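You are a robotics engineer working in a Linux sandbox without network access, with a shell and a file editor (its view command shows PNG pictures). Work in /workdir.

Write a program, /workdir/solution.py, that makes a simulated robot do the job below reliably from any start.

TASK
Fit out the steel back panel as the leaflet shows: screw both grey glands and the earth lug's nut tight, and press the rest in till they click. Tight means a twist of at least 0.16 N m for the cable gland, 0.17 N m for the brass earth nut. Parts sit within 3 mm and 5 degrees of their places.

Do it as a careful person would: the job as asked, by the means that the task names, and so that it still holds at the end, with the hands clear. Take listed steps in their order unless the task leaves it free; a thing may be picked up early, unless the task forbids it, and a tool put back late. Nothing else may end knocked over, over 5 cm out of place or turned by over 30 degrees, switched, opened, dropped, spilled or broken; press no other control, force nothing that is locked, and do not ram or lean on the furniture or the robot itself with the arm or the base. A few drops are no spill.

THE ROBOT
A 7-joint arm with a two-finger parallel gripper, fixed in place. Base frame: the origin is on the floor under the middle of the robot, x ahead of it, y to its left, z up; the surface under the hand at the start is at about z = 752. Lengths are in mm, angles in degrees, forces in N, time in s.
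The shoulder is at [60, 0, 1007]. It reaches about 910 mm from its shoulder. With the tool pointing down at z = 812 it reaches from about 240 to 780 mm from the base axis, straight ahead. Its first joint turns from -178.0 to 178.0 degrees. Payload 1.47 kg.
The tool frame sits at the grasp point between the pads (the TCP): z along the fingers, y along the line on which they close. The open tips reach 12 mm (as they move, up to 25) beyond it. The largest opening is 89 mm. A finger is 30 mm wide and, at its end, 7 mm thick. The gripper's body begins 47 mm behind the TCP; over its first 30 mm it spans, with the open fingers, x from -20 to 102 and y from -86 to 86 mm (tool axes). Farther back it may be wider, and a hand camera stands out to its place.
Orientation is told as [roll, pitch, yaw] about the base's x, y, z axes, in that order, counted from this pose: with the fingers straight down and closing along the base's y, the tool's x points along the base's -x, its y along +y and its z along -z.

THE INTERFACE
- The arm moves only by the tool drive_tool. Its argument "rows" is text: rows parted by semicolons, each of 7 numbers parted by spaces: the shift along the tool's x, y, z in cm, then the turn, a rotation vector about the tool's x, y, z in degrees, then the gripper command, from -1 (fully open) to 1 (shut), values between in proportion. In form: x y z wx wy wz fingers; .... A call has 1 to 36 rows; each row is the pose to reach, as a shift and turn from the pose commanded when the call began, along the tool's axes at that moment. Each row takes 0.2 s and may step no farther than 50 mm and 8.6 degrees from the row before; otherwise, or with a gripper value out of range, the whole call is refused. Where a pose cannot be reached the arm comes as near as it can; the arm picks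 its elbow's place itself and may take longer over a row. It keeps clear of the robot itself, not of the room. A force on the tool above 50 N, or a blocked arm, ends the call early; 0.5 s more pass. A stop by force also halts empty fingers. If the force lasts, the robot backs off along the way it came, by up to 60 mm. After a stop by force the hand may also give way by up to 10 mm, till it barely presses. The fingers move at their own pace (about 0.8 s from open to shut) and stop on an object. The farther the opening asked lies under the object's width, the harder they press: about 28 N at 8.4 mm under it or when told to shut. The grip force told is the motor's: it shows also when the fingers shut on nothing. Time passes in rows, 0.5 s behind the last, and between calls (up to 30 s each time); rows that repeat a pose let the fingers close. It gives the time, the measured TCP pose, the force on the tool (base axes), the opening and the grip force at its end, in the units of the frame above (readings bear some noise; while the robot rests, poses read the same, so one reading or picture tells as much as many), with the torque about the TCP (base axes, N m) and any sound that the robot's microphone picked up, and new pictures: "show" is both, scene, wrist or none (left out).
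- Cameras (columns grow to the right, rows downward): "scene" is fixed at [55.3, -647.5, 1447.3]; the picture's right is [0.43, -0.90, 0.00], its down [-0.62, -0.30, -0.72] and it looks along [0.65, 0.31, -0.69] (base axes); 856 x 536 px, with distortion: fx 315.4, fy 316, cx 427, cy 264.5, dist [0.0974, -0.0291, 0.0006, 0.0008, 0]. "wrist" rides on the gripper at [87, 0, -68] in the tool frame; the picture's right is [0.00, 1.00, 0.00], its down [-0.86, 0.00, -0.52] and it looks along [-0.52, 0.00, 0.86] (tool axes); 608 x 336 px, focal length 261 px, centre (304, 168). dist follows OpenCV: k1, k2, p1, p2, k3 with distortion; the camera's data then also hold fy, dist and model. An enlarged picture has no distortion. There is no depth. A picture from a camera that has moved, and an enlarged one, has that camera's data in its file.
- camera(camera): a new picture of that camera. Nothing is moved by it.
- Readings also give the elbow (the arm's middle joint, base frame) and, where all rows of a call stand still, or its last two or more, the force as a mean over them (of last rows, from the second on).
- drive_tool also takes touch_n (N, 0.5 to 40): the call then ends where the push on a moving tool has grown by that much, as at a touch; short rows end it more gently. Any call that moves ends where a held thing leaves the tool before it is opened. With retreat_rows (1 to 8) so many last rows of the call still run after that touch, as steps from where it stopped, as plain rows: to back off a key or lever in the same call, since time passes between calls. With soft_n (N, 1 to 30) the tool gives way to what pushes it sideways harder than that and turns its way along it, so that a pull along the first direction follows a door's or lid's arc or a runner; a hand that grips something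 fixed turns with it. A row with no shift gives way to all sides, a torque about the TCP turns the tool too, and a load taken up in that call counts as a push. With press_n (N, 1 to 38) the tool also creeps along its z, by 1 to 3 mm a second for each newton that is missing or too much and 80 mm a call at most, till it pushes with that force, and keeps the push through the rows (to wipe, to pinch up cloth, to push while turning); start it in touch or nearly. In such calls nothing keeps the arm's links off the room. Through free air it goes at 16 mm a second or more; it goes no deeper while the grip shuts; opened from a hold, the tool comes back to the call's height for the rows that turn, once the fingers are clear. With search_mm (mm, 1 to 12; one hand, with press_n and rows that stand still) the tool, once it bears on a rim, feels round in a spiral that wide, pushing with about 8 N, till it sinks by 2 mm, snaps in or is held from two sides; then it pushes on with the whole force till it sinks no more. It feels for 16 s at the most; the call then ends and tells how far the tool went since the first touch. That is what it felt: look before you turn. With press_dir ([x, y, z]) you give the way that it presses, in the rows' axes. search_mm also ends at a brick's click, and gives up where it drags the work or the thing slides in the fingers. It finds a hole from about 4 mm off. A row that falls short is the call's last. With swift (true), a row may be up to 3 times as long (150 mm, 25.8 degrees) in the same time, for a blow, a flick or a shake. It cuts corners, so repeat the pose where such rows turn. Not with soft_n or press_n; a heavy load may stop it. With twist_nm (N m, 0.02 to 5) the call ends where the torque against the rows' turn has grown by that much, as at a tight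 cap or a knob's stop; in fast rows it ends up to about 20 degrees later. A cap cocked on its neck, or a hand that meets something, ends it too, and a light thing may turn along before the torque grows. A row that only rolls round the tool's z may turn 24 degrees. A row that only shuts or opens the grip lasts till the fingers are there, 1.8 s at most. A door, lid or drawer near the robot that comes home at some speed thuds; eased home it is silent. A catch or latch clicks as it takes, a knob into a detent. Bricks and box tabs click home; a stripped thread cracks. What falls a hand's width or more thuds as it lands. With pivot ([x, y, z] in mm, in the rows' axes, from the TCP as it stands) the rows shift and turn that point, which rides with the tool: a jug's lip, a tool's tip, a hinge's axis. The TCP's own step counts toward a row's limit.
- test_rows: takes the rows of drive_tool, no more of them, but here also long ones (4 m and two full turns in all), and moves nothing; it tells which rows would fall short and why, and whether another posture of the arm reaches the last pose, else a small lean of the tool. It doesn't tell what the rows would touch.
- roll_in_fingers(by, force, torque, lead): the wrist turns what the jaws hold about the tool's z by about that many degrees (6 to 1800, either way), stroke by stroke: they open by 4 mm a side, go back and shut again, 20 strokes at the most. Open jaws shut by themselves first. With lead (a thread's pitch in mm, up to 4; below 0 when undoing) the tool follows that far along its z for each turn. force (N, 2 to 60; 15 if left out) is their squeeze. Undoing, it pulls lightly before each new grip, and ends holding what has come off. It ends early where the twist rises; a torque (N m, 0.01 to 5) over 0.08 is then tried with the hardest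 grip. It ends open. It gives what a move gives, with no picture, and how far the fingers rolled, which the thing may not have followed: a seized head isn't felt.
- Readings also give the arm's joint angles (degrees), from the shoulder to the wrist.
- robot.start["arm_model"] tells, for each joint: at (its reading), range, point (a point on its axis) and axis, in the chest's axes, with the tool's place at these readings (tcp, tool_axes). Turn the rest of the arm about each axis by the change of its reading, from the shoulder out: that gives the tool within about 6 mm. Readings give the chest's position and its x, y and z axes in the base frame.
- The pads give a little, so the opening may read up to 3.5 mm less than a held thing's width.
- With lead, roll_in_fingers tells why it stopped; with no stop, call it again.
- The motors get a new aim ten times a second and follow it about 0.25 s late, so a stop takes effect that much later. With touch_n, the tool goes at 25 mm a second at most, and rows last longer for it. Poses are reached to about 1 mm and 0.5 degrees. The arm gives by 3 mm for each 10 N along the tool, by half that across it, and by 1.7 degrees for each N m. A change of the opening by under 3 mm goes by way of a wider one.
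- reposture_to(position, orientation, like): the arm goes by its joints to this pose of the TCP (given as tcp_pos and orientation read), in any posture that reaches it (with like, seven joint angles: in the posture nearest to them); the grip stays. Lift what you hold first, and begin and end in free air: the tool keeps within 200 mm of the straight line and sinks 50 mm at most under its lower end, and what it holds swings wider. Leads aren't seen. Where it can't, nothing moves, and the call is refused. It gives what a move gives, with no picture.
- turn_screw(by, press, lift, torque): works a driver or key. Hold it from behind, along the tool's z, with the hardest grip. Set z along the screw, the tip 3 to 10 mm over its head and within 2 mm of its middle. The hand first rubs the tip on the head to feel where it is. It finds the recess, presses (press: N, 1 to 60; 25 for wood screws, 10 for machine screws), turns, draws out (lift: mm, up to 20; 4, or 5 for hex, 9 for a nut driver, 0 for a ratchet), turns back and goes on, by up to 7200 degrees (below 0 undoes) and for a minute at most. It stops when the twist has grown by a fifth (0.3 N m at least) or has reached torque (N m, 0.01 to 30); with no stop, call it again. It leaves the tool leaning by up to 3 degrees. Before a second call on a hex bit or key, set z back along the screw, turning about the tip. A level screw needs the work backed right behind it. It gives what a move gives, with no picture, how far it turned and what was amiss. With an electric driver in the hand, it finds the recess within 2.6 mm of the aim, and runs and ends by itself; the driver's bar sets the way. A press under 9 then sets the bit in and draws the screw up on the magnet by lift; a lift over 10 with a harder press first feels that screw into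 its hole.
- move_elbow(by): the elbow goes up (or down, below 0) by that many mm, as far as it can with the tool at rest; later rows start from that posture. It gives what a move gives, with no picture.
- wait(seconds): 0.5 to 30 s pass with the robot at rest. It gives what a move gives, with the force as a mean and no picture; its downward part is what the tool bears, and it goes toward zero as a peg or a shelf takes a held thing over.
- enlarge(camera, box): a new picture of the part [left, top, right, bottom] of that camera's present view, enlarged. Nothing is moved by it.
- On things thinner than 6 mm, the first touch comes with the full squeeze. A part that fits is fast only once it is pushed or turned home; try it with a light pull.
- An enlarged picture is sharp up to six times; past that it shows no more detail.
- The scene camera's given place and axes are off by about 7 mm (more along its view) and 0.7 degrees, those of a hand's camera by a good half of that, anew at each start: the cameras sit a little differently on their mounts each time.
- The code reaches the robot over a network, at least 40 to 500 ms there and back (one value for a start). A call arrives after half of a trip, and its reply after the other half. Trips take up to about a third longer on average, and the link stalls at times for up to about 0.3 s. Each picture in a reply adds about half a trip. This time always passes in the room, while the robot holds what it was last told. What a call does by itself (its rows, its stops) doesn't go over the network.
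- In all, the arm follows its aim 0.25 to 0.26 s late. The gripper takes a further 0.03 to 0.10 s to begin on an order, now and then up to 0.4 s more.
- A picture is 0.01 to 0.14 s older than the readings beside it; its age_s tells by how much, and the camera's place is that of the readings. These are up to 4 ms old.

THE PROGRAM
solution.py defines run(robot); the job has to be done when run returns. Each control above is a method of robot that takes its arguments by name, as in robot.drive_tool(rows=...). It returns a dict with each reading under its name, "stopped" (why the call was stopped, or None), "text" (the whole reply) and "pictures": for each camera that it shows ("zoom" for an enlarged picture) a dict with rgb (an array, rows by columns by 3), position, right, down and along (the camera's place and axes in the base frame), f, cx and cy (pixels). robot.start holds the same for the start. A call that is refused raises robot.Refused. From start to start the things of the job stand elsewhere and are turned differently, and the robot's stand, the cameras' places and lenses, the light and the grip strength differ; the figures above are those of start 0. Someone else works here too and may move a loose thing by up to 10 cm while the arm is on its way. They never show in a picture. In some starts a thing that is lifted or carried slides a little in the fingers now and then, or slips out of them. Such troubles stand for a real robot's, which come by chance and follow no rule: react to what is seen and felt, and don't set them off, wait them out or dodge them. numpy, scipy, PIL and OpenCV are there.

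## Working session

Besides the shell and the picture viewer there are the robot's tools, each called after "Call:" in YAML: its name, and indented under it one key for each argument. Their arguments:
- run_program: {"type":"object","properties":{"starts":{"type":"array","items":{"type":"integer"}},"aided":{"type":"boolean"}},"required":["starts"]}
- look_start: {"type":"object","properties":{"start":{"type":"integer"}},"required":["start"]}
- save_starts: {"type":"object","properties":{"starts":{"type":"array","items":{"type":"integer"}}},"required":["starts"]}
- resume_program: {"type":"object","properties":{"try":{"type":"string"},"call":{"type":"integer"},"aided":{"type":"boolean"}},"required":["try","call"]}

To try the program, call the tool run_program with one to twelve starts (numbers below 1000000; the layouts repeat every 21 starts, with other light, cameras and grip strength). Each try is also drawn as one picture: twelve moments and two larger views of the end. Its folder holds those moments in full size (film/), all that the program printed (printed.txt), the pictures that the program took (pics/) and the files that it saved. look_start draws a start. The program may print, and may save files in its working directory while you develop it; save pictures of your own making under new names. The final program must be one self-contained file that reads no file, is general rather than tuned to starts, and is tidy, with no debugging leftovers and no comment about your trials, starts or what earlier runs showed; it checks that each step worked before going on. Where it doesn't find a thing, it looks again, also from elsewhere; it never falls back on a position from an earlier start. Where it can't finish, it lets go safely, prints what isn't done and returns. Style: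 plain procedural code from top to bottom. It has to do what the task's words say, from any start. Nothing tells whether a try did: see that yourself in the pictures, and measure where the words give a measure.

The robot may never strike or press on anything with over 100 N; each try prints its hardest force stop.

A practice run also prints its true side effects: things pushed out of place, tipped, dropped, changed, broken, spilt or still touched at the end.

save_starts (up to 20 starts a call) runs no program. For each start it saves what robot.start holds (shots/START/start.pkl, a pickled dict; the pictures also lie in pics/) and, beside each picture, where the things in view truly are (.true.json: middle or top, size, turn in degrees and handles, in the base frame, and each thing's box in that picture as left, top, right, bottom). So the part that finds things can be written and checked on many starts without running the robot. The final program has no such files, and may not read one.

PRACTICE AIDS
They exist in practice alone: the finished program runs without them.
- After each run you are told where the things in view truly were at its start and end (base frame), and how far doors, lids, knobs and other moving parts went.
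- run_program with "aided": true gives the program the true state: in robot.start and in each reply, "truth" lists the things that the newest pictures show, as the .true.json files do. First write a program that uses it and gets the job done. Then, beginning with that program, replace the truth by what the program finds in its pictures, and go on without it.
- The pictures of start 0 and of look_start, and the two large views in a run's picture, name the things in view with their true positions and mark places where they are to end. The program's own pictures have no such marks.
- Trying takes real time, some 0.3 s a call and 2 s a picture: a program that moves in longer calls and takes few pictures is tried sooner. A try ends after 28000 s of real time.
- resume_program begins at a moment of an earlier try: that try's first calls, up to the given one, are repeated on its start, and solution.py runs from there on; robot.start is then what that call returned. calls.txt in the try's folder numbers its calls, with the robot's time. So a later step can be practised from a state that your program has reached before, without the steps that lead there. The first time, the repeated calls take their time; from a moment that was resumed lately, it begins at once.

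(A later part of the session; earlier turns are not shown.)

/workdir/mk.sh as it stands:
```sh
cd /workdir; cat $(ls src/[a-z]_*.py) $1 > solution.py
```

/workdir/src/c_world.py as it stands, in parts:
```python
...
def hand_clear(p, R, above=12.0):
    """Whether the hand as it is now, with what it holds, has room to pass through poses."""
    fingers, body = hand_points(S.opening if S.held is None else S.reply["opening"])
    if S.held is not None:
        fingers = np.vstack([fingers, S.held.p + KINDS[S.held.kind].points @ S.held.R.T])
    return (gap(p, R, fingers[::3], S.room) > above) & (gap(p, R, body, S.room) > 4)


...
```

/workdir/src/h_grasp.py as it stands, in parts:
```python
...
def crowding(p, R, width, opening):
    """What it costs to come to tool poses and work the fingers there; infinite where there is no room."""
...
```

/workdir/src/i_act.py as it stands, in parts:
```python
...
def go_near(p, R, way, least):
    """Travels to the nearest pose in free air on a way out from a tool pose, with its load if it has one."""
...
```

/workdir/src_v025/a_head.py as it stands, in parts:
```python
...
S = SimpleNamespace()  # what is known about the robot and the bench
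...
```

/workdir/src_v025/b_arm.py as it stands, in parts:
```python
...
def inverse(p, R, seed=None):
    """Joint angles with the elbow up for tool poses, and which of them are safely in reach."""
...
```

```bash
cd /workdir && cat src/i_act.py
```

```text
# ---------------------------------------------------------------- looking at one part

def middle_of(part):
    return part.p + part.R @ KINDS[part.kind].middle if part.kind else part.p


def colours_from_afar(name):
    return ("brass", "green") if name == "lug" else (KINDS[name].colour,)


def may_be(part, name):
    if part.kind:
        return part.kind == name
    return part.colour in colours_from_afar(name) and (name != "grille" or part.width > 35)


def forget(part):
    S.parts = [other for other in S.parts if other is not part]


def picture_of(kind, p, R):
    """An enlarged picture of a part in a pose, ready for fitting."""
    return prepare(zoom_on(p + R @ kind.middle, 0.8 * kind.girth + 35), kind)


def inspect(part):
    """Finds a part's kind and pose from several sides; forgets it where none is there."""
    update_world(part)
    names = [name for name in KINDS if may_be(part, name)]
    point, spread = middle_of(part), (15, 15) if part.kind or part.width > 35 or "lug" in names else (7.5, 7.5)
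    (u, v, _), (u0, u1, v0, v1, _) = to_bench(point), POCKETS[0]
    pocket = part.colour == "black" and not part.kind and u0 < u < u1 and v0 < v < v1  # dark even when empty
    if pocket:
        point, spread = on_bench((u0 + u1) / 2, (v0 + v1) / 2, BOARD_TOP), (32, 12)
    span = 150 if pocket or "grille" in names else 85
    views, best = [], (-1,)
    set_fingers(FULL_OPENING if span > 100 else max(S.opening, 30))
    poses = viewpoints(point, 5)
    for batch in (poses[:3], poses[3:]):
        views += [zoom_on(point, span) for pose in batch if travel(*pose)]
        if len(views) > 1:
            best = max(((*fit_pose(KINDS[name], views, point, spread), name) for name in names), key=lambda fit: fit[0])
        if best[0] > CLEAR_FIT:
            break
    dev_inspect(part, best, views)  # DEV
    found = best[1] + best[2] @ KINDS[best[3]].middle if best[0] >= FAINT_FIT else None
    if found is None or any(other.seated and np.linalg.norm(middle_of(other) - found) < 8 for other in S.parts):
        S.stale |= part.sure and not pocket
        S.blanks.append(part)
        forget(part)
        return False
    part.steady = bool(part.kind) and np.linalg.norm(found - point) < 2
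    part.score, part.p, part.R, part.kind = best
    part.solid = part.sure = part.fresh = True
    size = max(KINDS[part.kind].girth / 4, 14)
    S.parts = [other for other in S.parts
               if other is part or other.seated or np.linalg.norm(middle_of(other) - found) > size]
    return True


def still_there(part):
    """Whether the camera sees a part where it was."""
    kind = KINDS[part.kind]
    view = picture_of(kind, part.p, part.R)
    p, _, (score,) = refine(kind, part.p, part.R, [view], (3, 2, 1.5, 1, 0.7), (3, 3, 0.2, 1, 1, 3))
    dev_log("last look", round(score, 2), (p - part.p).round(1))  # DEV
    return score > 0.4 * part.score and np.linalg.norm(p - part.p) < 2.2


def holding():
    """Whether the shut fingers are as far apart as the held part is wide."""
    if S.held is not None and not S.held.width - 6 < S.reply["opening"] < S.held.across + 2:
        dev_log("LOST", S.reply["opening"], to_bench(S.p).round(), S.reply["stopped"])  # DEV
        S.held, S.stale = None, True
    return S.held is not None


def measure_hold():
    """Looks how the part sits between the fingers, and takes it over where it has slid."""
    held, kind = S.held, KINDS[S.held.kind]
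    p, R = S.p + S.R @ held.p, S.R @ held.R
    view, fits = picture_of(kind, p, R), []
    for along, down, pitch in SLIDES:
        turned = turn(S.R[:, 1], pitch) @ R
        start = p + (R - turned) @ kind.middle + S.R @ [along, 0, down]
        *pose, (score,) = refine(kind, start, turned, [view], (2.5, 2, 1.5, 1, 0.7, 0.7), (1.5, 0.3, 1.5, 1, 4, 1),
                                 frame=S.R, resting=False)
        fits.append((score + 0.04 * (along == down == pitch == 0), *pose))
    score, seen_p, seen_R = max(fits, key=lambda fit: fit[0])
    slid = S.R.T @ (seen_p - p + (seen_R - R) @ kind.middle)
    pitch = Rotation.from_matrix(S.R.T @ seen_R @ R.T @ S.R).as_rotvec(degrees=True)[1]
    dev_hold(view, score, slid, pitch, seen_p, seen_R)  # DEV
    if score > FAINT_FIT and (np.linalg.norm(slid) > 2 or abs(pitch) > 5):
        turned = turn(Y, pitch * (abs(pitch) > 3)) @ held.R
        held.p, held.R = held.p + slid * [1, 0, 1] + (held.R - turned) @ kind.middle, turned


# ---------------------------------------------------------------- handling one part

def go_near(p, R, way, least):
    """Travels to the nearest pose in free air on a way out from a tool pose, with its load if it has one."""
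    loaded = holding()
    for distance in least + np.array([0, 10, 20, 35, 55, 80]):
        arrived = hand_clear((p + distance * way)[None], R[None])[0] and travel(p + distance * way, R)
        if arrived or loaded != holding():
            return arrived and loaded == holding()
    return False


def creep_to(p, R, step, touch):
    """Moves in short rows; False where the hand or its load touches something on the way."""
    return follow(line(S.aim, (S.aim[0] + p - S.p, R @ S.R.T @ S.aim[1]), step), touch_n=touch)


def lower_to_touch():
    creep_to(S.p - to_bench(S.p)[2] * Z, S.R, 1, 3)


def let_go(opening):
    """Opens the fingers and draws the hand back along them."""
    S.held = None
    set_fingers(opening)
    p, R = S.aim
    near = (p - 12 * R[:, 2], R)
    follow(line(S.aim, near, 4) + line(near, (p - STAND_OFF * R[:, 2], R), 17) + [(p - STAND_OFF * R[:, 2], R)])


def pick(part, grasp):
    """Takes a part and lifts it; False where it isn't in the hand afterwards."""
    p, R = grasp.pose
    part.fresh = False
    set_fingers(grasp.opening)
    if not go_near(p, R, -R[:, 2], STAND_OFF) or not (still_there(part) or part.steady):
        return False
    if creep_to(p - 28 * R[:, 2], R, 5, 4) and creep_to(p - 4 * R[:, 2], R, 2, 4) and creep_to(p, R, 1, 3):
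        settle_at(p, R)
    dev_log("at grasp", (S.R.T @ (S.p - p)).round(1), S.reply["stopped"])  # DEV
    if np.linalg.norm(S.p - p) < 3.2:
        grasp.p = grasp.p + R.T @ (p - S.p) * [1, 0, 1]
        set_fingers(0)
        dev_log("gripped", S.reply["opening"], S.reply["grip_force"], S.reply["ft_force"])  # DEV
        if grasp.width - 5 < S.reply["opening"] < grasp.across + 2:
            S.held = grasp
            forget(part)
            update_world()
            near = (S.aim[0] + 9 * Z, S.aim[1])
            follow(line(S.aim, near, 3) + line(near, (near[0] + 27 * Z, near[1]), 9))
            return holding()
    let_go(grasp.opening)
    return False


def put_down(part, job):
    """Puts the held part on a free place, as upright as the grasp allows, or else where the hand is."""
    pose = rest_pose(S.held, S.p, job, 1) or rest_pose(S.held, S.p, job, 4)
    if pose and go_near(*tool_at(*pose, S.held.p, S.held.R), Z, 20):
        measure_hold()
        p, R = tool_at(*pose, S.held.p, S.held.R)
        if creep_to(p + (S.held.fall + 6) * Z, R, 3, 4):
            creep_to(p - 1.5 * Z, R, 0.5, 2.5)
        dev_log("put", to_bench(pose[0]).round(), (S.p - p).round(1), S.reply["ft_force"], S.reply["stopped"] is not None)  # DEV
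    elif holding():
        dev_log("PUT HERE", pose is None)  # DEV
        lower_to_touch()
    if holding():
        part.p, part.R = S.p + S.R @ S.held.p, S.R @ S.held.R
        S.parts.append(part)
        let_go(S.held.across + 6)


def drag_nearer(part):
    """Slides and turns a part under the finger tips, so that it lies nearer and points at the robot."""
    update_world(part)
    kind, part.fresh = KINDS[part.kind], False
    points = (kind.points - kind.middle) @ part.R.T
    top = middle_of(part) + points[:, 2].max() * Z
    set_fingers(max(np.ptp(kind.points[:, 0]) - 30, 0))
    moves = []
    for way, spin in product(np.vstack([ring(length, 0, 16) for length in (15, 40, 70)]), (0, -20, 20, -40, 40)):
        shares = np.linspace(0.25, 1, 7)
        swept = to_bench(middle_of(part) + shares[:, None, None] * way + points @ turn(Z, -spin * shares))
        if (swept[..., 2] > height_at(S.grown[1], swept) - 2).all() and swept[..., 1].min() > MAT[2] + 10:
            out = (top + way - S.shoulder) * [1, 1, 0]
            moves.append((np.linalg.norm(out) - 150 * abs(unit(out) @ turn(Z, spin) @ part.R[:, 0]), way, spin))
    for (_, way, spin), lean in product(sorted(moves, key=lambda move: move[0])[:8], (25, 35, 45, 55)):
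        R = turn(Z, azimuth(top) + 180 + spin * np.array([-0.7, 0.3])) @ turn(Y, lean) @ DOWN
        p = [top, top + way] - R @ [-15, 0, tip_reach(S.opening)]
        if (inverse(p, R)[1] & hand_clear(p + 3 * Z, R, 0)).all() and go_near(p[0], R[0], Z, 15):
            if not creep_to(p[0] - 3 * Z, R[0], 1, 2):
                end = (S.aim[0] + p[1] - p[0], R[1])
                follow(line(S.aim, end, 2.5), press_n=4, press_dir=(S.R.T @ -Z).tolist())
                dev_log("dragged", lean, spin, (way @ S.axes).round(), (S.p - p[1]).round(1), S.reply["ft_force"], dev_text())  # DEV
                part.R = turn(Z, spin) @ part.R
                part.p = top + way - points[:, 2].max() * Z - part.R @ kind.middle
            shift(30 * Z, 6)
            return


# ---------------------------------------------------------------- fitting one part
# p and R are the tool's pose with the held part seated.

def press(force, **search):
    """Presses straight down; with a search it feels round for the hole and ends with the push eased."""
    follow([S.aim] * 5, press_n=force, press_dir=(S.R.T @ -Z).tolist(), **search)
    dev_log("press", force, search.get("search_mm", 0), S.reply["ft_force"], dev_text())  # DEV
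    push = np.array(S.reply["ft_force"])
    if search and push[2] > 4:
        follow([(S.aim[0] + push * [0.15, 0.15, 0.25], S.aim[1])] * 2)
        dev_log("eased", S.reply["ft_force"], dev_text())  # DEV


def clicked():
    """Whether the last sound was that of a catch taking."""
    return S.heard[-1:] == ["snap"]


def click_in(job, p):
    """Presses the held part into its hole; tells whether it is in, clicked or not."""
    for search in (3, 6):
        press(14, search_mm=search)
        dev_log("depth", (S.p - p).round(1))  # DEV
        if clicked() or not holding() or S.p[2] - p[2] < job.rise - 1.2:
            return clicked() or holding()
    return False


def poke(job):
    """Presses a part that stands in its hole home with the shut finger tips."""
    set_fingers(0)
    p = job.p + (KINDS[job.kind].points[:, 2].max() + tip_reach(0)) * Z
    R = plumb(S.R)
    if creep_to(p + (job.rise + 3) * Z, R, 4, 4):
        creep_to(p, R, 1, 3)
    for force in (22, 34):
        if S.p[2] - p[2] < job.rise - 1 and not clicked():
            press(force)
    let_go(0)


def slip_on(job, p, R):
    """Lowers the lug's ring over the stud, trying round about where it lands on top."""
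    for offset in np.vstack([[0, 0, 0], ring(1.1, 0, 6), ring(2.2, 0, 12)]):
        settle_at(p + offset + (job.rise + 1.5) * Z, R)
        creep_to(p + offset - 1 * Z, R, 0.6, 2)
        dev_log("lug", (offset @ S.axes).round(1), ((S.p - p) @ S.axes).round(1), S.reply["ft_force"])  # DEV
        if not holding():
            return False
        if S.p[2] - p[2] < job.rise - 4:
            if S.p[2] - p[2] > 2:
                press(4)
            return True
        shift(2.5 * Z, 1.5)
    return False


def start_thread(job, p, R):
    """Lowers a gland or the nut till it rests on the first thread; tells whether it is in."""
    thread = job.turns * job.lead / 360
    creep_to(p, R, 0.5, 2.5)
    dev_log("lowered", (S.p - p).round(1), job.rise, S.reply["ft_force"])  # DEV
    if S.p[2] - p[2] > thread + (job.rise - thread) / 4 and holding():
        press(9, search_mm=3)
        dev_log("searched", (S.p - p).round(1))  # DEV
    return holding() and S.p[2] - p[2] < thread + (job.rise - thread) / 2


def roll(job, by, torque):
    """Turns a gland or the nut; tells how far the fingers went and why they stopped."""
    take(S.robot.roll_in_fingers(by=by, force=15, lead=np.sign(by) * job.lead, torque=torque))
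    dev_log("roll", to_bench(S.p).round(1), dev_text())  # DEV
    S.held, S.opening = None, S.reply["opening"]
    return abs(S.reply["fingers rolled"]), S.reply["stopped"] or ""


def over_thread(job, left):
    """The tool's pose for turning a gland or the nut that has so many degrees left to go."""
    hold = KINDS[job.kind].holds[0]
    return job.p + (hold.low + 2 + tip_reach(hold.width) + max(left, 0) * job.lead / 360) * Z, plumb(job.axes)


def tighten(job, left):
    """Screws a gland or the nut down by the degrees left and pulls it up.

    False where it falls out, or where it jams early; then it is undone again.
    """
    for _ in range(5):
        p = over_thread(job, left)[0]
        if np.linalg.norm(S.p - p) > 1.8 or angle(S.R[:, 2], -Z) > 2:
            dev_log("recentre", (S.p - p).round(1))  # DEV
            set_fingers(max(S.opening, job.opening))
            settle_at(p, plumb(S.R))
        rolled, why = roll(job, 1800, job.torque)
        left -= rolled
        if "nothing" in why:
            return False
        if "twist" in why or left < -900:
            break
    if left < 0.3 * job.turns:
        roll(job, 80, 1.15 * job.torque)
        return True
    for _ in range(2):
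        if "off its thread" in roll(job, -min((job.turns - left) / 2 + 180, 1000), 0.5)[1]:
            break
    return False


def looks_seated(job, R):
    """Whether the camera sees a part in a job's place, at its full depth."""
    kind = KINDS[job.kind]
    view = picture_of(kind, job.p, R)
    fits = [refine(kind, job.p + up * Z, R @ turn(Z, spin), [view], (2.5, 2, 1.5, 1, 0.7), (0.5, 0.5, 3, 2, 2, 10))
            for up in (0, 4) for spin in ((0, 20, 40) if job.kind == "gland" else (0,))]
    p, _, (score,) = max(fits, key=lambda fit: fit[2][0])
    dev_seated(job, score, p - job.p, view, _)  # DEV
    return score > FAINT_FIT and abs(p[2] - job.p[2]) < 2.8


def seat(part, job):
    """Carries the held part to its place and fits it. It stays in the hand where it doesn't go in."""
    held = S.held
    pose = seat_pose(job, held, 2)
    if pose is None or not go_near(*tool_at(*pose, held.p, held.R), Z, job.rise + 14):
        return
    measure_hold()
    p, R = tool_at(*pose, held.p, held.R)
    if angle(R[:, 2], -Z) > 15 or np.isinf(crowding(p[None] + 2 * Z, R[None], held.width, held.width + 7)[0]):
        return
    S.heard, inside = [], False
    job.axes, job.opening = R, (held.across if job.lead else held.width) + 7
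    if creep_to(p + (job.rise + 3) * Z, R, 3, 4):
        settle_at(p + (job.rise + 1.5) * Z, R)
        inside = start_thread(job, p, R) if job.lead else slip_on(job, p, R) if job.kind == "lug" else click_in(job, p)
    if not inside:
        shift((job.rise + 14) * Z, 5)
        return
    home = not job.lead or tighten(job, job.turns)
    let_go(job.opening)
    if not job.lead and job.kind != "lug":
        if not clicked():
            poke(job)
        home = clicked()
    part.p, part.R = pose
    S.parts.append(part)
    part.seated = home and (looks_seated(job, pose[1]) or inspect(part) and np.linalg.norm(part.p - job.p) < 2.5)
    dev_log("DONE" if part.seated else "NOT DONE", job.kind, S.heard)  # DEV


# ---------------------------------------------------------------- the lug's direction

def come_down_to(p, R, opening):
    """Brings the open fingers down round a fitted part; False where they don't get there."""
    set_fingers(opening)
    if go_near(p, R, Z, 25) and creep_to(p + 4 * Z, R, 2, 4) and creep_to(p, R, 1, 3):
        settle_at(p, R)
    return np.linalg.norm(S.p - p) < 2.5


def lug_turn(lug):
    """By how many degrees the camera sees the lug turned round its stud; None where it isn't made out."""
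    kind, stud = KINDS["lug"], lug.p + S.axes @ LUG_EYE
    update_world(next(part for part in S.parts if part.kind == "lug" and part.seated))
    views = [picture_of(kind, lug.p, S.axes) for pose in viewpoints(lug.p + 5 * Z, 2, slants=(28, 42)) if travel(*pose)]
    if not views:
        return None
    fits = [refine(kind, stud - R @ LUG_EYE, R, views, (2.5, 2, 1.5, 1, 0.7), (1, 1, 0.3, 1, 1, 10))
            for R in S.axes @ turn(Z, np.arange(-48, 49, 6))]
    _, R, scores = max(fits, key=lambda fit: fit[2].mean())
    u, v, _ = R[:, 0] @ S.axes
    dev_lug(np.degrees(np.arctan2(v, u)), scores, views, _, R, fits)  # DEV
    return np.degrees(np.arctan2(v, u)) if scores.mean() > FAINT_FIT else None


def swing_lug(lug, turned):
    """Takes the lug by its tail and swings it round the stud to its place."""
    stud, tail = lug.p + S.axes @ LUG_EYE, S.axes @ ([6, 0, tip_reach(12) + 2] - LUG_EYE)
    poses = [(stud + spin @ tail, spin @ plumb(lug.axes)) for spin in turn(Z, np.linspace(turned, 0, 12))]
    if come_down_to(*poses[0], lug.opening + 2):
        set_fingers(0)
        follow(poses + poses[-1:])
    dev_log("swung", S.reply["ft_force"], S.reply["opening"])  # DEV
    let_go(lug.opening)


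def align_lug(lug, nut=None):
    """Sees to it that the lug's tail points the right way. A nut that is on is slackened for that."""
    turned = lug_turn(lug)
    for _ in range(3):
        if turned is None or abs(turned) < 2.5:
            break
        if nut and come_down_to(*over_thread(nut, 0), nut.opening):
            roll(nut, -SLACK, 0.5)
            let_go(nut.opening)
            turned = lug_turn(lug) or turned
        swing_lug(lug, turned)
        if nut:
            if not (come_down_to(*over_thread(nut, SLACK), nut.opening) and tighten(nut, SLACK)):
                return False
            let_go(nut.opening)
        turned = lug_turn(lug)
    return turned is not None and abs(turned) < 4.5
```

```bash
cd /workdir && cat src/j_job.py; cat devlog.py; cat t_drag.py
```

```text
# ---------------------------------------------------------------- the job

def list_jobs():
    """The leaflet's steps: which part goes where, and how far above its seat (rise) it first meets its place.

    axes and opening are the hand's as it fits the part.
    """
    jobs = []
    for name, u, v in PLACES:
        kind = KINDS[name]
        lead, torque, turns = THREADS.get(name, (0, 0, 0))
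        h = PANEL_TOP + {"lug": 0, "nut": LUG_SHEET}.get(name, -kind.seat)
        rise = STUD_TOP - h if name in ("lug", "nut") else kind.seat
        jobs.append(SimpleNamespace(kind=name, p=on_bench(u, v, h), rise=rise, lead=lead, torque=torque, turns=turns,
                                    axes=None, opening=None, done=False))
    return jobs


def survey(colour, offset):
    """Looks over the whole bench for loose parts; what is new since the first look may be of the colour given."""
    set_fingers(FULL_OPENING)
    views = overview(np.add(STATIONS, offset))
    S.balance = white_balance(views)
    maps = [colours(view) for view in views]
    S.furnished = S.furnished or place_furniture(views, maps)
    spots = spot_parts(views, maps)
    S.parts = [part for part in S.parts if part.seated]
    if not any(part.kind == "lug" for part in S.parts):
        u0, u1, v0, v1, h = LUG_REST
        spots.append(loose_part("brass", on_bench((u0 + u1) / 2, (v0 + v1) / 2, h + 4), 1.0, 40, S.first is None))
    if S.first is None:
        S.first = (views, [deepcopy(spot) for spot in spots if spot.solid])
    else:
        spots += spot_changes(S.first[0], views, S.first[1] + S.parts + [spot for spot in spots if spot.solid], colour)
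    for spot in spots:
        blanks = sum(np.linalg.norm(spot.p - middle_of(old)) < 12 for old in S.blanks if old.colour == spot.colour)
        if blanks:
            spot.score, spot.solid, spot.sure = min(spot.score, 0.3) * (blanks < 2 or spot.score > 0.8), False, False
    S.parts += spots
    S.stale = False
    update_world()
    dev_survey()  # DEV
    for spot in spots:
        if spot.solid and over_panel(to_bench(spot.p)) and any(spot is part for part in S.parts):
            inspect(spot)


def find(name):
    """A loose part of a kind whose pose has just been measured; None where the bench needs a new look."""
    while not S.stale:
        likely = [one for one in S.parts if may_be(one, name) and not one.seated and (one.kind or one.score > 0.2)]
        if not likely:
            break
        part = max(likely, key=lambda one: (one.fresh, bool(one.kind), name == "grille" and one.width > 48, one.score))
        if (part.fresh or inspect(part)) and part.kind == name:
            return part
    return None


def neighbours(part):
    """The loose parts that may be in the way of the hand at a part, the nearest first."""
    def room(other):
        return np.linalg.norm(middle_of(other) - middle_of(part)) - (other.width + part.width) / 2

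    loose = [other for other in S.parts if other is not part and other.solid and not other.seated]
    return sorted((other for other in loose if room(other) < 50), key=room)


def choose_grasp(part, job):
    """A grasp of a part, if need be after a close look at its neighbours; None where there is none."""
    update_world(part)
    grasp = plan_grasp(part, job)
    unknown = [other for other in neighbours(part) if not other.kind]
    if unknown and grasp is None:
        for other in unknown:
            inspect(other)
        update_world(part)
        grasp = plan_grasp(part, job)
    for skew in SKEWS:
        grasp = grasp or plan_grasp(part, None, skew)
    dev_grasp(part, grasp)  # DEV
    return grasp


def do(job):
    """Finds a part for a job, rights it or clears the way to it where need be, and fits it."""
    offsets, stuck = list(SURVEY_OFFSETS), 0
    for attempt in range(20):
        S.stale |= attempt in (7, 14)  # something may have been misjudged
        if S.stale and offsets:
            survey(colours_from_afar(job.kind)[0], offsets.pop(0))
        if S.stale or stuck > 4:
            break
        part = find(job.kind)
        if part is None:
            S.stale = True
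            continue
        grasp, wanted = choose_grasp(part, job), part
        for other in neighbours(wanted):
            if grasp is None and (other.fresh or inspect(other)):
                part, grasp = other, choose_grasp(other, None)
        if grasp is None:
            stuck += 1
            drag_nearer(wanted)
        elif pick(part, grasp):
            if grasp.direct:
                seat(part, job)
            if part.seated:
                return True
            if holding():
                put_down(part, job if part is wanted else None)
    return False


def do_all(jobs):
    """Does the jobs in their order, till one can't be done."""
    lug = next(job for job in jobs if job.kind == "lug")
    for job in jobs:
        job.done = do(job)
        if not job.done:
            return
        if job.kind in ("lug", "nut"):
            lug.done = align_lug(lug, None if job is lug else job)


def run(robot):
    start = robot.start
    S.robot, S.opening, S.held, S.heard = robot, FULL_OPENING, None, []
    S.shoulder = start["chest position"] + start["arm_model"]["point"][0] @ np.array(start["chest axes"])
    S.mount, S.dice = np.zeros(6), np.random.default_rng(0)
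    S.parts, S.blanks = [], []  # what lies on the bench, and the places that proved empty
    S.first, S.stale = None, True  # the first survey, and whether a new one is due
    S.ground, S.furnished = draw_ground(), False
    S.furniture = np.float32(map_places(np.array([0, 140]), 0)[1] > 0) * LEAFLET_SIZE[2]  # till it has been seen
    take(start)
    update_world()
    if not locate_panel():
        print("Nothing is done: the panel was not found.")
        return
    dev_start()  # DEV
    jobs = list_jobs()
    jobs = dev_jobs(jobs)  # DEV
    try:
        do_all(jobs)
    except robot.Refused as refusal:
        print(f"A move was refused: {refusal}")
    if holding():
        lower_to_touch()
        let_go(S.held.opening)
    shift(60 * Z)
    dev_end()  # DEV
    left = [job.kind for job in jobs if not job.done]
    print("Not done: " + ", ".join(left) if left else "The panel is fitted out.")


import pickle, time, os
LOG = open("log.txt", "w")
def dev_log(*a):
    print(f"{S.reply['clock']:.0f}", *a, file=LOG, flush=True)
def dev_text():
    keep = [l[:90] for l in S.reply["text"].splitlines() if l.split(":")[0].split(" ")[0] in ("heard", "stopped", "the", "fingers", "strokes")]
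    return keep
def dev_truth(point, name=None):
    T = getattr(S, "dev_truth", [])
    T = [t for t in T if np.linalg.norm(t["centre"] - point) < 30]
    if not T: return "no truth"
    t = min(T, key=lambda t: np.linalg.norm(t["centre"] - point))
    return f"truth {t['name']} e{(point - t['centre']).round(1)} t{t['tilt']}"
_zoom = zoom
def zoom(times, pixel):
    half = np.array([WIDTH, HEIGHT]) / 2 / np.clip(times, 1, 6)
    middle = np.clip(pixel, half, [WIDTH, HEIGHT] - half)
    box = [int(round(edge)) for edge in np.r_[middle - half, middle + half]]
    r = S.robot.enlarge(camera="wrist", box=box)
    S.dev_truth = r.get("truth") or []
    return corrected(r["pictures"]["zoom"], S.mount)
def dev_overlay(view, kind, p, R, tag, size=240):
    at, ac, w, b = visible_edges(kind, p, R, view.at); c = project(view, p + R @ kind.middle)
    px = project(view, at); half = max(np.abs(px - c).max() * 1.4, 40); k = size / 2 / half
    im = cv2.warpAffine(view.rgb, np.float32([[k, 0, size / 2 - k * c[0]], [0, k, size / 2 - k * c[1]]]), (size, size), flags=cv2.INTER_CUBIC)
    if kind.colour == "black": im = (255 * (im / 255.) ** .6).astype(np.uint8)
    for q, bb in zip(px, b): cv2.circle(im, tuple(((q - c) * k * 16 + size * 8).astype(int)), 12, (255, 0, 255) if bb else (255, 160, 0), -1, cv2.LINE_AA, 4)
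    cv2.putText(im, f"{S.reply['clock']:.0f} {tag}", (3, 14), 0, .45, (255, 255, 0), 1)
    S.dev_n = getattr(S, "dev_n", 0) + 1
    cv2.imwrite(f"ov_{S.dev_n:03d}_{tag.split()[0]}.jpg", im[..., ::-1])
def dev_inspect(part, best, views):
    if best[0] == -1: return dev_log("inspect: no views", part.colour, to_bench(part.p).round())
    k = KINDS[best[3]]; m = best[1] + best[2] @ k.middle
    dev_log("inspect", part.colour, f"{part.score:.2f} ->", best[3], f"{best[0]:.2f}", to_bench(m).round(1), f"t{angle(best[2][:, 2], Z):.0f}", len(views), dev_truth(m))
    if best[0] < 0.45:
        for v in views: dev_overlay(v, k, best[1], best[2], f"insp {best[3]} {best[0]:.2f}")
def dev_hold(view, score, slid, pitch, p, R):
    k = KINDS[S.held.kind]
    dev_log("hold", f"{score:.2f}", slid.round(1), round(pitch, 1), dev_truth(p + R @ k.middle))
    dev_overlay(view, k, p, R, f"hold {score:.2f} {slid[0]:.1f} {slid[2]:.1f} {pitch:.0f}")
    pickle.dump((view.given, S.mount, S.balance, S.held, S.p, S.R, S.dev_truth), open(f"hold_{S.dev_n:03d}.pkl", "wb"))
def dev_seated(job, score, off, view, R):
    k = KINDS[job.kind]
    dev_log("seated?", job.kind, f"{score:.2f}", off.round(1), dev_truth(job.p + S.axes @ k.middle))
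    dev_overlay(view, k, job.p + off, R, f"seat {score:.2f} {off[2]:.1f}")
def dev_grasp(part, g):
    dev_log("--- grasp", part.kind, None if g is None else f"direct {g.direct} lean {angle(g.R[:, 2], -Z):.0f} tool {angle(g.pose[1][:, 2], -Z):.0f} x {(g.p + g.R @ KINDS[g.kind].middle)[0]:.0f} open {g.opening:.0f} rest {angle(g.up, Z):.0f}")
def dev_start():
    dev_log("origin", S.origin.round(2), "mount", S.mount.round(2), "yaw", round(bench_yaw(), 2))
def dev_survey():
    dev_log("SURVEY", " ".join(f"{p.colour}:{p.score:.2f}/{p.width:.0f}@{to_bench(p.p)[0]:.0f},{to_bench(p.p)[1]:.0f}" for p in S.parts if p.score > 0.2 and not p.seated))
def dev_jobs(jobs):
    return jobs
def dev_end():
    dev_log("heard", S.heard, "cpu", round(time.process_time()))

def dev_cal(views):
    keep = (S.mount, S.origin, S.axes)
    miss = calibrate(views); seen = [len(hole_pixels(corrected(v.given, S.mount), 5)) for v in views]
    dev_log("cal", round(miss, 3), seen, S.mount.round(2), S.origin.round(1))
    if miss > 0.3: pickle.dump(([v.given for v in views], keep), open(f"cal_{S.reply['clock']:.0f}.pkl", "wb"))
    S.mount, S.origin, S.axes = keep

def dev_lug(turned, scores, views, p, R, fits):
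    T = [t for t in S.dev_truth if "lug" in t["name"]]
    dev_log("LUG", round(turned, 1), scores.round(2), [(t["yaw"] - bench_yaw() + 270 + 180) % 360 - 180 for t in T],
            "others", sorted({(round(float(f[2].mean()), 2), round(float(np.degrees(np.arctan2(*(f[1][:, 0] @ S.axes)[1::-1]))))) for f in fits})[::-1][:4])
    for v in views: dev_overlay(v, KINDS["lug"], p, R, f"lug {turned:.1f}")
import sys
sys.argv=sys.argv[:1]
from t_plan import *
G=dev.G
def trial(k,kind,uv,R,h0=0):
    K=M.KINDS[kind]; pts=(K.points-K.middle)@R.T
    part=N(kind=kind,p=M.on_bench(*uv,h0-pts[:,2].min())-R@K.middle,R=R,solid=True,seated=False,width=20); S.parts=[part]
    S.opening=89; S.held=None
    def sf(o): S.opening=o
    G['set_fingers']=sf; out=[]
    def gn(p,R,w,l): out.append((M.to_bench(p).round(),round(M.angle(R[:,2],-M.Z)))); return True
    G['go_near']=gn; G['creep_to']=lambda *a:False; G['shift']=lambda *a:0; G['follow']=lambda *a,**k:0; G['dev_text']=lambda:''
    S.aim=(np.zeros(3),np.eye(3)); S.R=np.eye(3); S.p=np.zeros(3); S.reply={'ft_force':0}
    M.update_world(part); g=M.plan_grasp(part,None); t=time.time()
    M.drag_nearer(part); print(k,kind,uv,'grasp',g is not None,out,M.to_bench(M.middle_of(part)).round(),round(time.time()-t,1))
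for k in (9,1):
    setup(k); A=S.axes
    trial(k,'lug',(26,-129),A@M.turn(M.Z,170)@M.turn(M.X,90))
    trial(k,'lug',(26,125),A@M.turn(M.Z,0)@M.turn(M.X,90))
    trial(k,'lug',(-221,-53),A@M.turn(M.Z,90)@M.turn(M.X,90))
    trial(k,'lug',(221,-70),A@M.turn(M.Z,90))
    trial(k,'lug',(221,50),A@M.turn(M.Z,90)@M.turn(M.X,90))
    trial(k,'clip',(-100,-128),A@M.turn(M.X,90))
    trial(k,'clip',(221,-30),A@M.turn(M.Z,90))
    trial(k,'clip',(201,-30),A@M.turn(M.Z,90),8)
    trial(k,'buffer',(204,-30),A,8)
    trial(k,'nut',(203,-30),A@M.turn(M.X,90),8)
    trial(k,'green lamp',(100,130),A@M.turn(M.X,90))
    trial(k,'grommet',(100,135),A@M.turn(M.X,180))
```

```bash
cd /workdir && cp -r src src_v028 && timeout 500 python3 t_drag.py 2>&1 | tail -30; free -g; nproc
```

```text
9 lug (26, -129) grasp False [] [  26. -129.    7.] 0.7
9 lug (26, 125) grasp False [] [ 26. 125.   7.] 0.6
9 lug (-221, -53) grasp False [(array([-223.,  -51.,   44.]), 25)] [-221. -123.    7.] 0.2
9 lug (221, -70) grasp False [] [221. -70.   4.] 0.2
9 lug (221, 50) grasp False [] [221.  50.   7.] 0.5
9 clip (-100, -128) grasp True [(array([-103., -127.,   44.]), 25)] [ -50. -177.    8.] 0.2
9 clip (221, -30) grasp True [] [221. -30.  11.] 0.2
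9 clip (201, -30) grasp True [(array([201., -32.,  58.]), 35)] [216. -67.  19.] 0.2
9 buffer (204, -30) grasp True [(array([206., -27.,  57.]), 25)] [219. -67.  18.] 0.3
9 nut (203, -30) grasp False [(array([202., -27.,  60.]), 25)] [218. -67.  20.] 0.3
9 green lamp (100, 130) grasp True [(array([ 98., 133.,  51.]), 25)] [128. 158.  11.] 0.3
9 grommet (100, 135) grasp True [(array([ 98., 138.,  54.]), 25)] [114. 129.  12.] 0.3
1 lug (26, -129) grasp False [] [  26. -129.    7.] 0.7
1 lug (26, 125) grasp False [] [ 26. 125.   7.] 0.6
1 lug (-221, -53) grasp False [(array([-222.,  -50.,   44.]), 25)] [-221. -123.    7.] 0.3
1 lug (221, -70) grasp False [] [221. -70.   4.] 0.2
1 lug (221, 50) grasp False [] [221.  50.   7.] 0.5
1 clip (-100, -128) grasp True [] [-100. -128.    8.] 0.7
1 clip (221, -30) grasp True [] [221. -30.  11.] 0.2
1 clip (201, -30) grasp True [(array([201., -27.,  58.]), 25)] [216. -67.  19.] 0.2
1 buffer (204, -30) grasp True [(array([207., -28.,  57.]), 25)] [219. -67.  18.] 0.3
1 nut (203, -30) grasp False [(array([206., -28.,  60.]), 25)] [214. -41.  20.] 0.3
1 green lamp (100, 130) grasp True [(array([102., 132.,  51.]), 25)] [ 35. 157.  11.] 0.3
1 grommet (100, 135) grasp True [(array([102., 137.,  54.]), 25)] [ 86. 129.  12.] 0.3
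               total        used        free      shared  buff/cache   available
Mem:               3           0           3           0           0           3
Swap:              0           0           0
2
```

```bash
cd /workdir && python3 - <<'E'
s=open('src/i_act.py').read()
old="""        if (inverse(p, R)[1] & hand_clear(p + 3 * Z, R, 0)).all() and go_near(p[0], R[0], Z, 15):
"""
new="""        free = np.isfinite(crowding(p + 2 * Z, R, S.opening, S.opening))
        if (inverse(p, R)[1] & free).all() and go_near(p[0], R[0], Z, 15):
"""
assert old in s
open('src/i_act.py','w').write(s.replace(old,new))
E
timeout 500 python3 t_drag.py 2>&1 | tail -30
```

```text
9 lug (26, -129) grasp False [] [  26. -129.    7.] 0.8
9 lug (26, 125) grasp False [(array([ 24., 127.,  44.]), 25)] [ 63. 140.   7.] 0.3
9 lug (-221, -53) grasp False [(array([-223.,  -51.,   44.]), 25)] [-221. -123.    7.] 0.2
9 lug (221, -70) grasp False [] [221. -70.   4.] 0.2
9 lug (221, 50) grasp False [] [221.  50.   7.] 0.5
9 clip (-100, -128) grasp True [(array([-103., -127.,   44.]), 25)] [ -50. -177.    8.] 0.2
9 clip (221, -30) grasp True [] [221. -30.  11.] 0.2
9 clip (201, -30) grasp True [(array([201., -32.,  58.]), 35)] [216. -67.  19.] 0.3
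9 buffer (204, -30) grasp True [(array([206., -27.,  57.]), 25)] [219. -67.  18.] 0.2
9 nut (203, -30) grasp False [(array([202., -27.,  60.]), 25)] [218. -67.  20.] 0.3
9 green lamp (100, 130) grasp True [(array([ 98., 133.,  51.]), 25)] [128. 158.  11.] 0.3
9 grommet (100, 135) grasp True [(array([ 98., 138.,  54.]), 25)] [114. 129.  12.] 0.3
1 lug (26, -129) grasp False [] [  26. -129.    7.] 0.7
1 lug (26, 125) grasp False [(array([ 28., 127.,  44.]), 25)] [ 37. 136.   7.] 0.2
1 lug (-221, -53) grasp False [(array([-222.,  -50.,   44.]), 25)] [-221. -123.    7.] 0.2
1 lug (221, -70) grasp False [] [221. -70.   4.] 0.2
1 lug (221, 50) grasp False [] [221.  50.   7.] 0.5
1 clip (-100, -128) grasp True [] [-100. -128.    8.] 0.8
1 clip (221, -30) grasp True [] [221. -30.  11.] 0.2
1 clip (201, -30) grasp True [(array([201., -27.,  58.]), 25)] [216. -67.  19.] 0.2
1 buffer (204, -30) grasp True [(array([207., -28.,  57.]), 25)] [219. -67.  18.] 0.3
1 nut (203, -30) grasp False [(array([206., -28.,  60.]), 25)] [214. -41.  20.] 0.3
1 green lamp (100, 130) grasp True [(array([102., 132.,  51.]), 25)] [ 35. 157.  11.] 0.3
1 grommet (100, 135) grasp True [(array([102., 137.,  54.]), 25)] [ 86. 129.  12.] 0.4
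```

```bash
cd /workdir && sh mk.sh devlog.py && python3 -c "import ast;ast.parse(open('solution.py').read())" && grep -c x_test solution.py; tail -5 solution.py
```

```text
0
def dev_lug(turned, scores, views, p, R, fits):
    T = [t for t in S.dev_truth if "lug" in t["name"]]
    dev_log("LUG", round(turned, 1), scores.round(2), [(t["yaw"] - bench_yaw() + 270 + 180) % 360 - 180 for t in T],
            "others", sorted({(round(float(f[2].mean()), 2), round(float(np.degrees(np.arctan2(*(f[1][:, 0] @ S.axes)[1::-1]))))) for f in fits})[::-1][:4])
    for v in views: dev_overlay(v, KINDS["lug"], p, R, f"lug {turned:.1f}")
```

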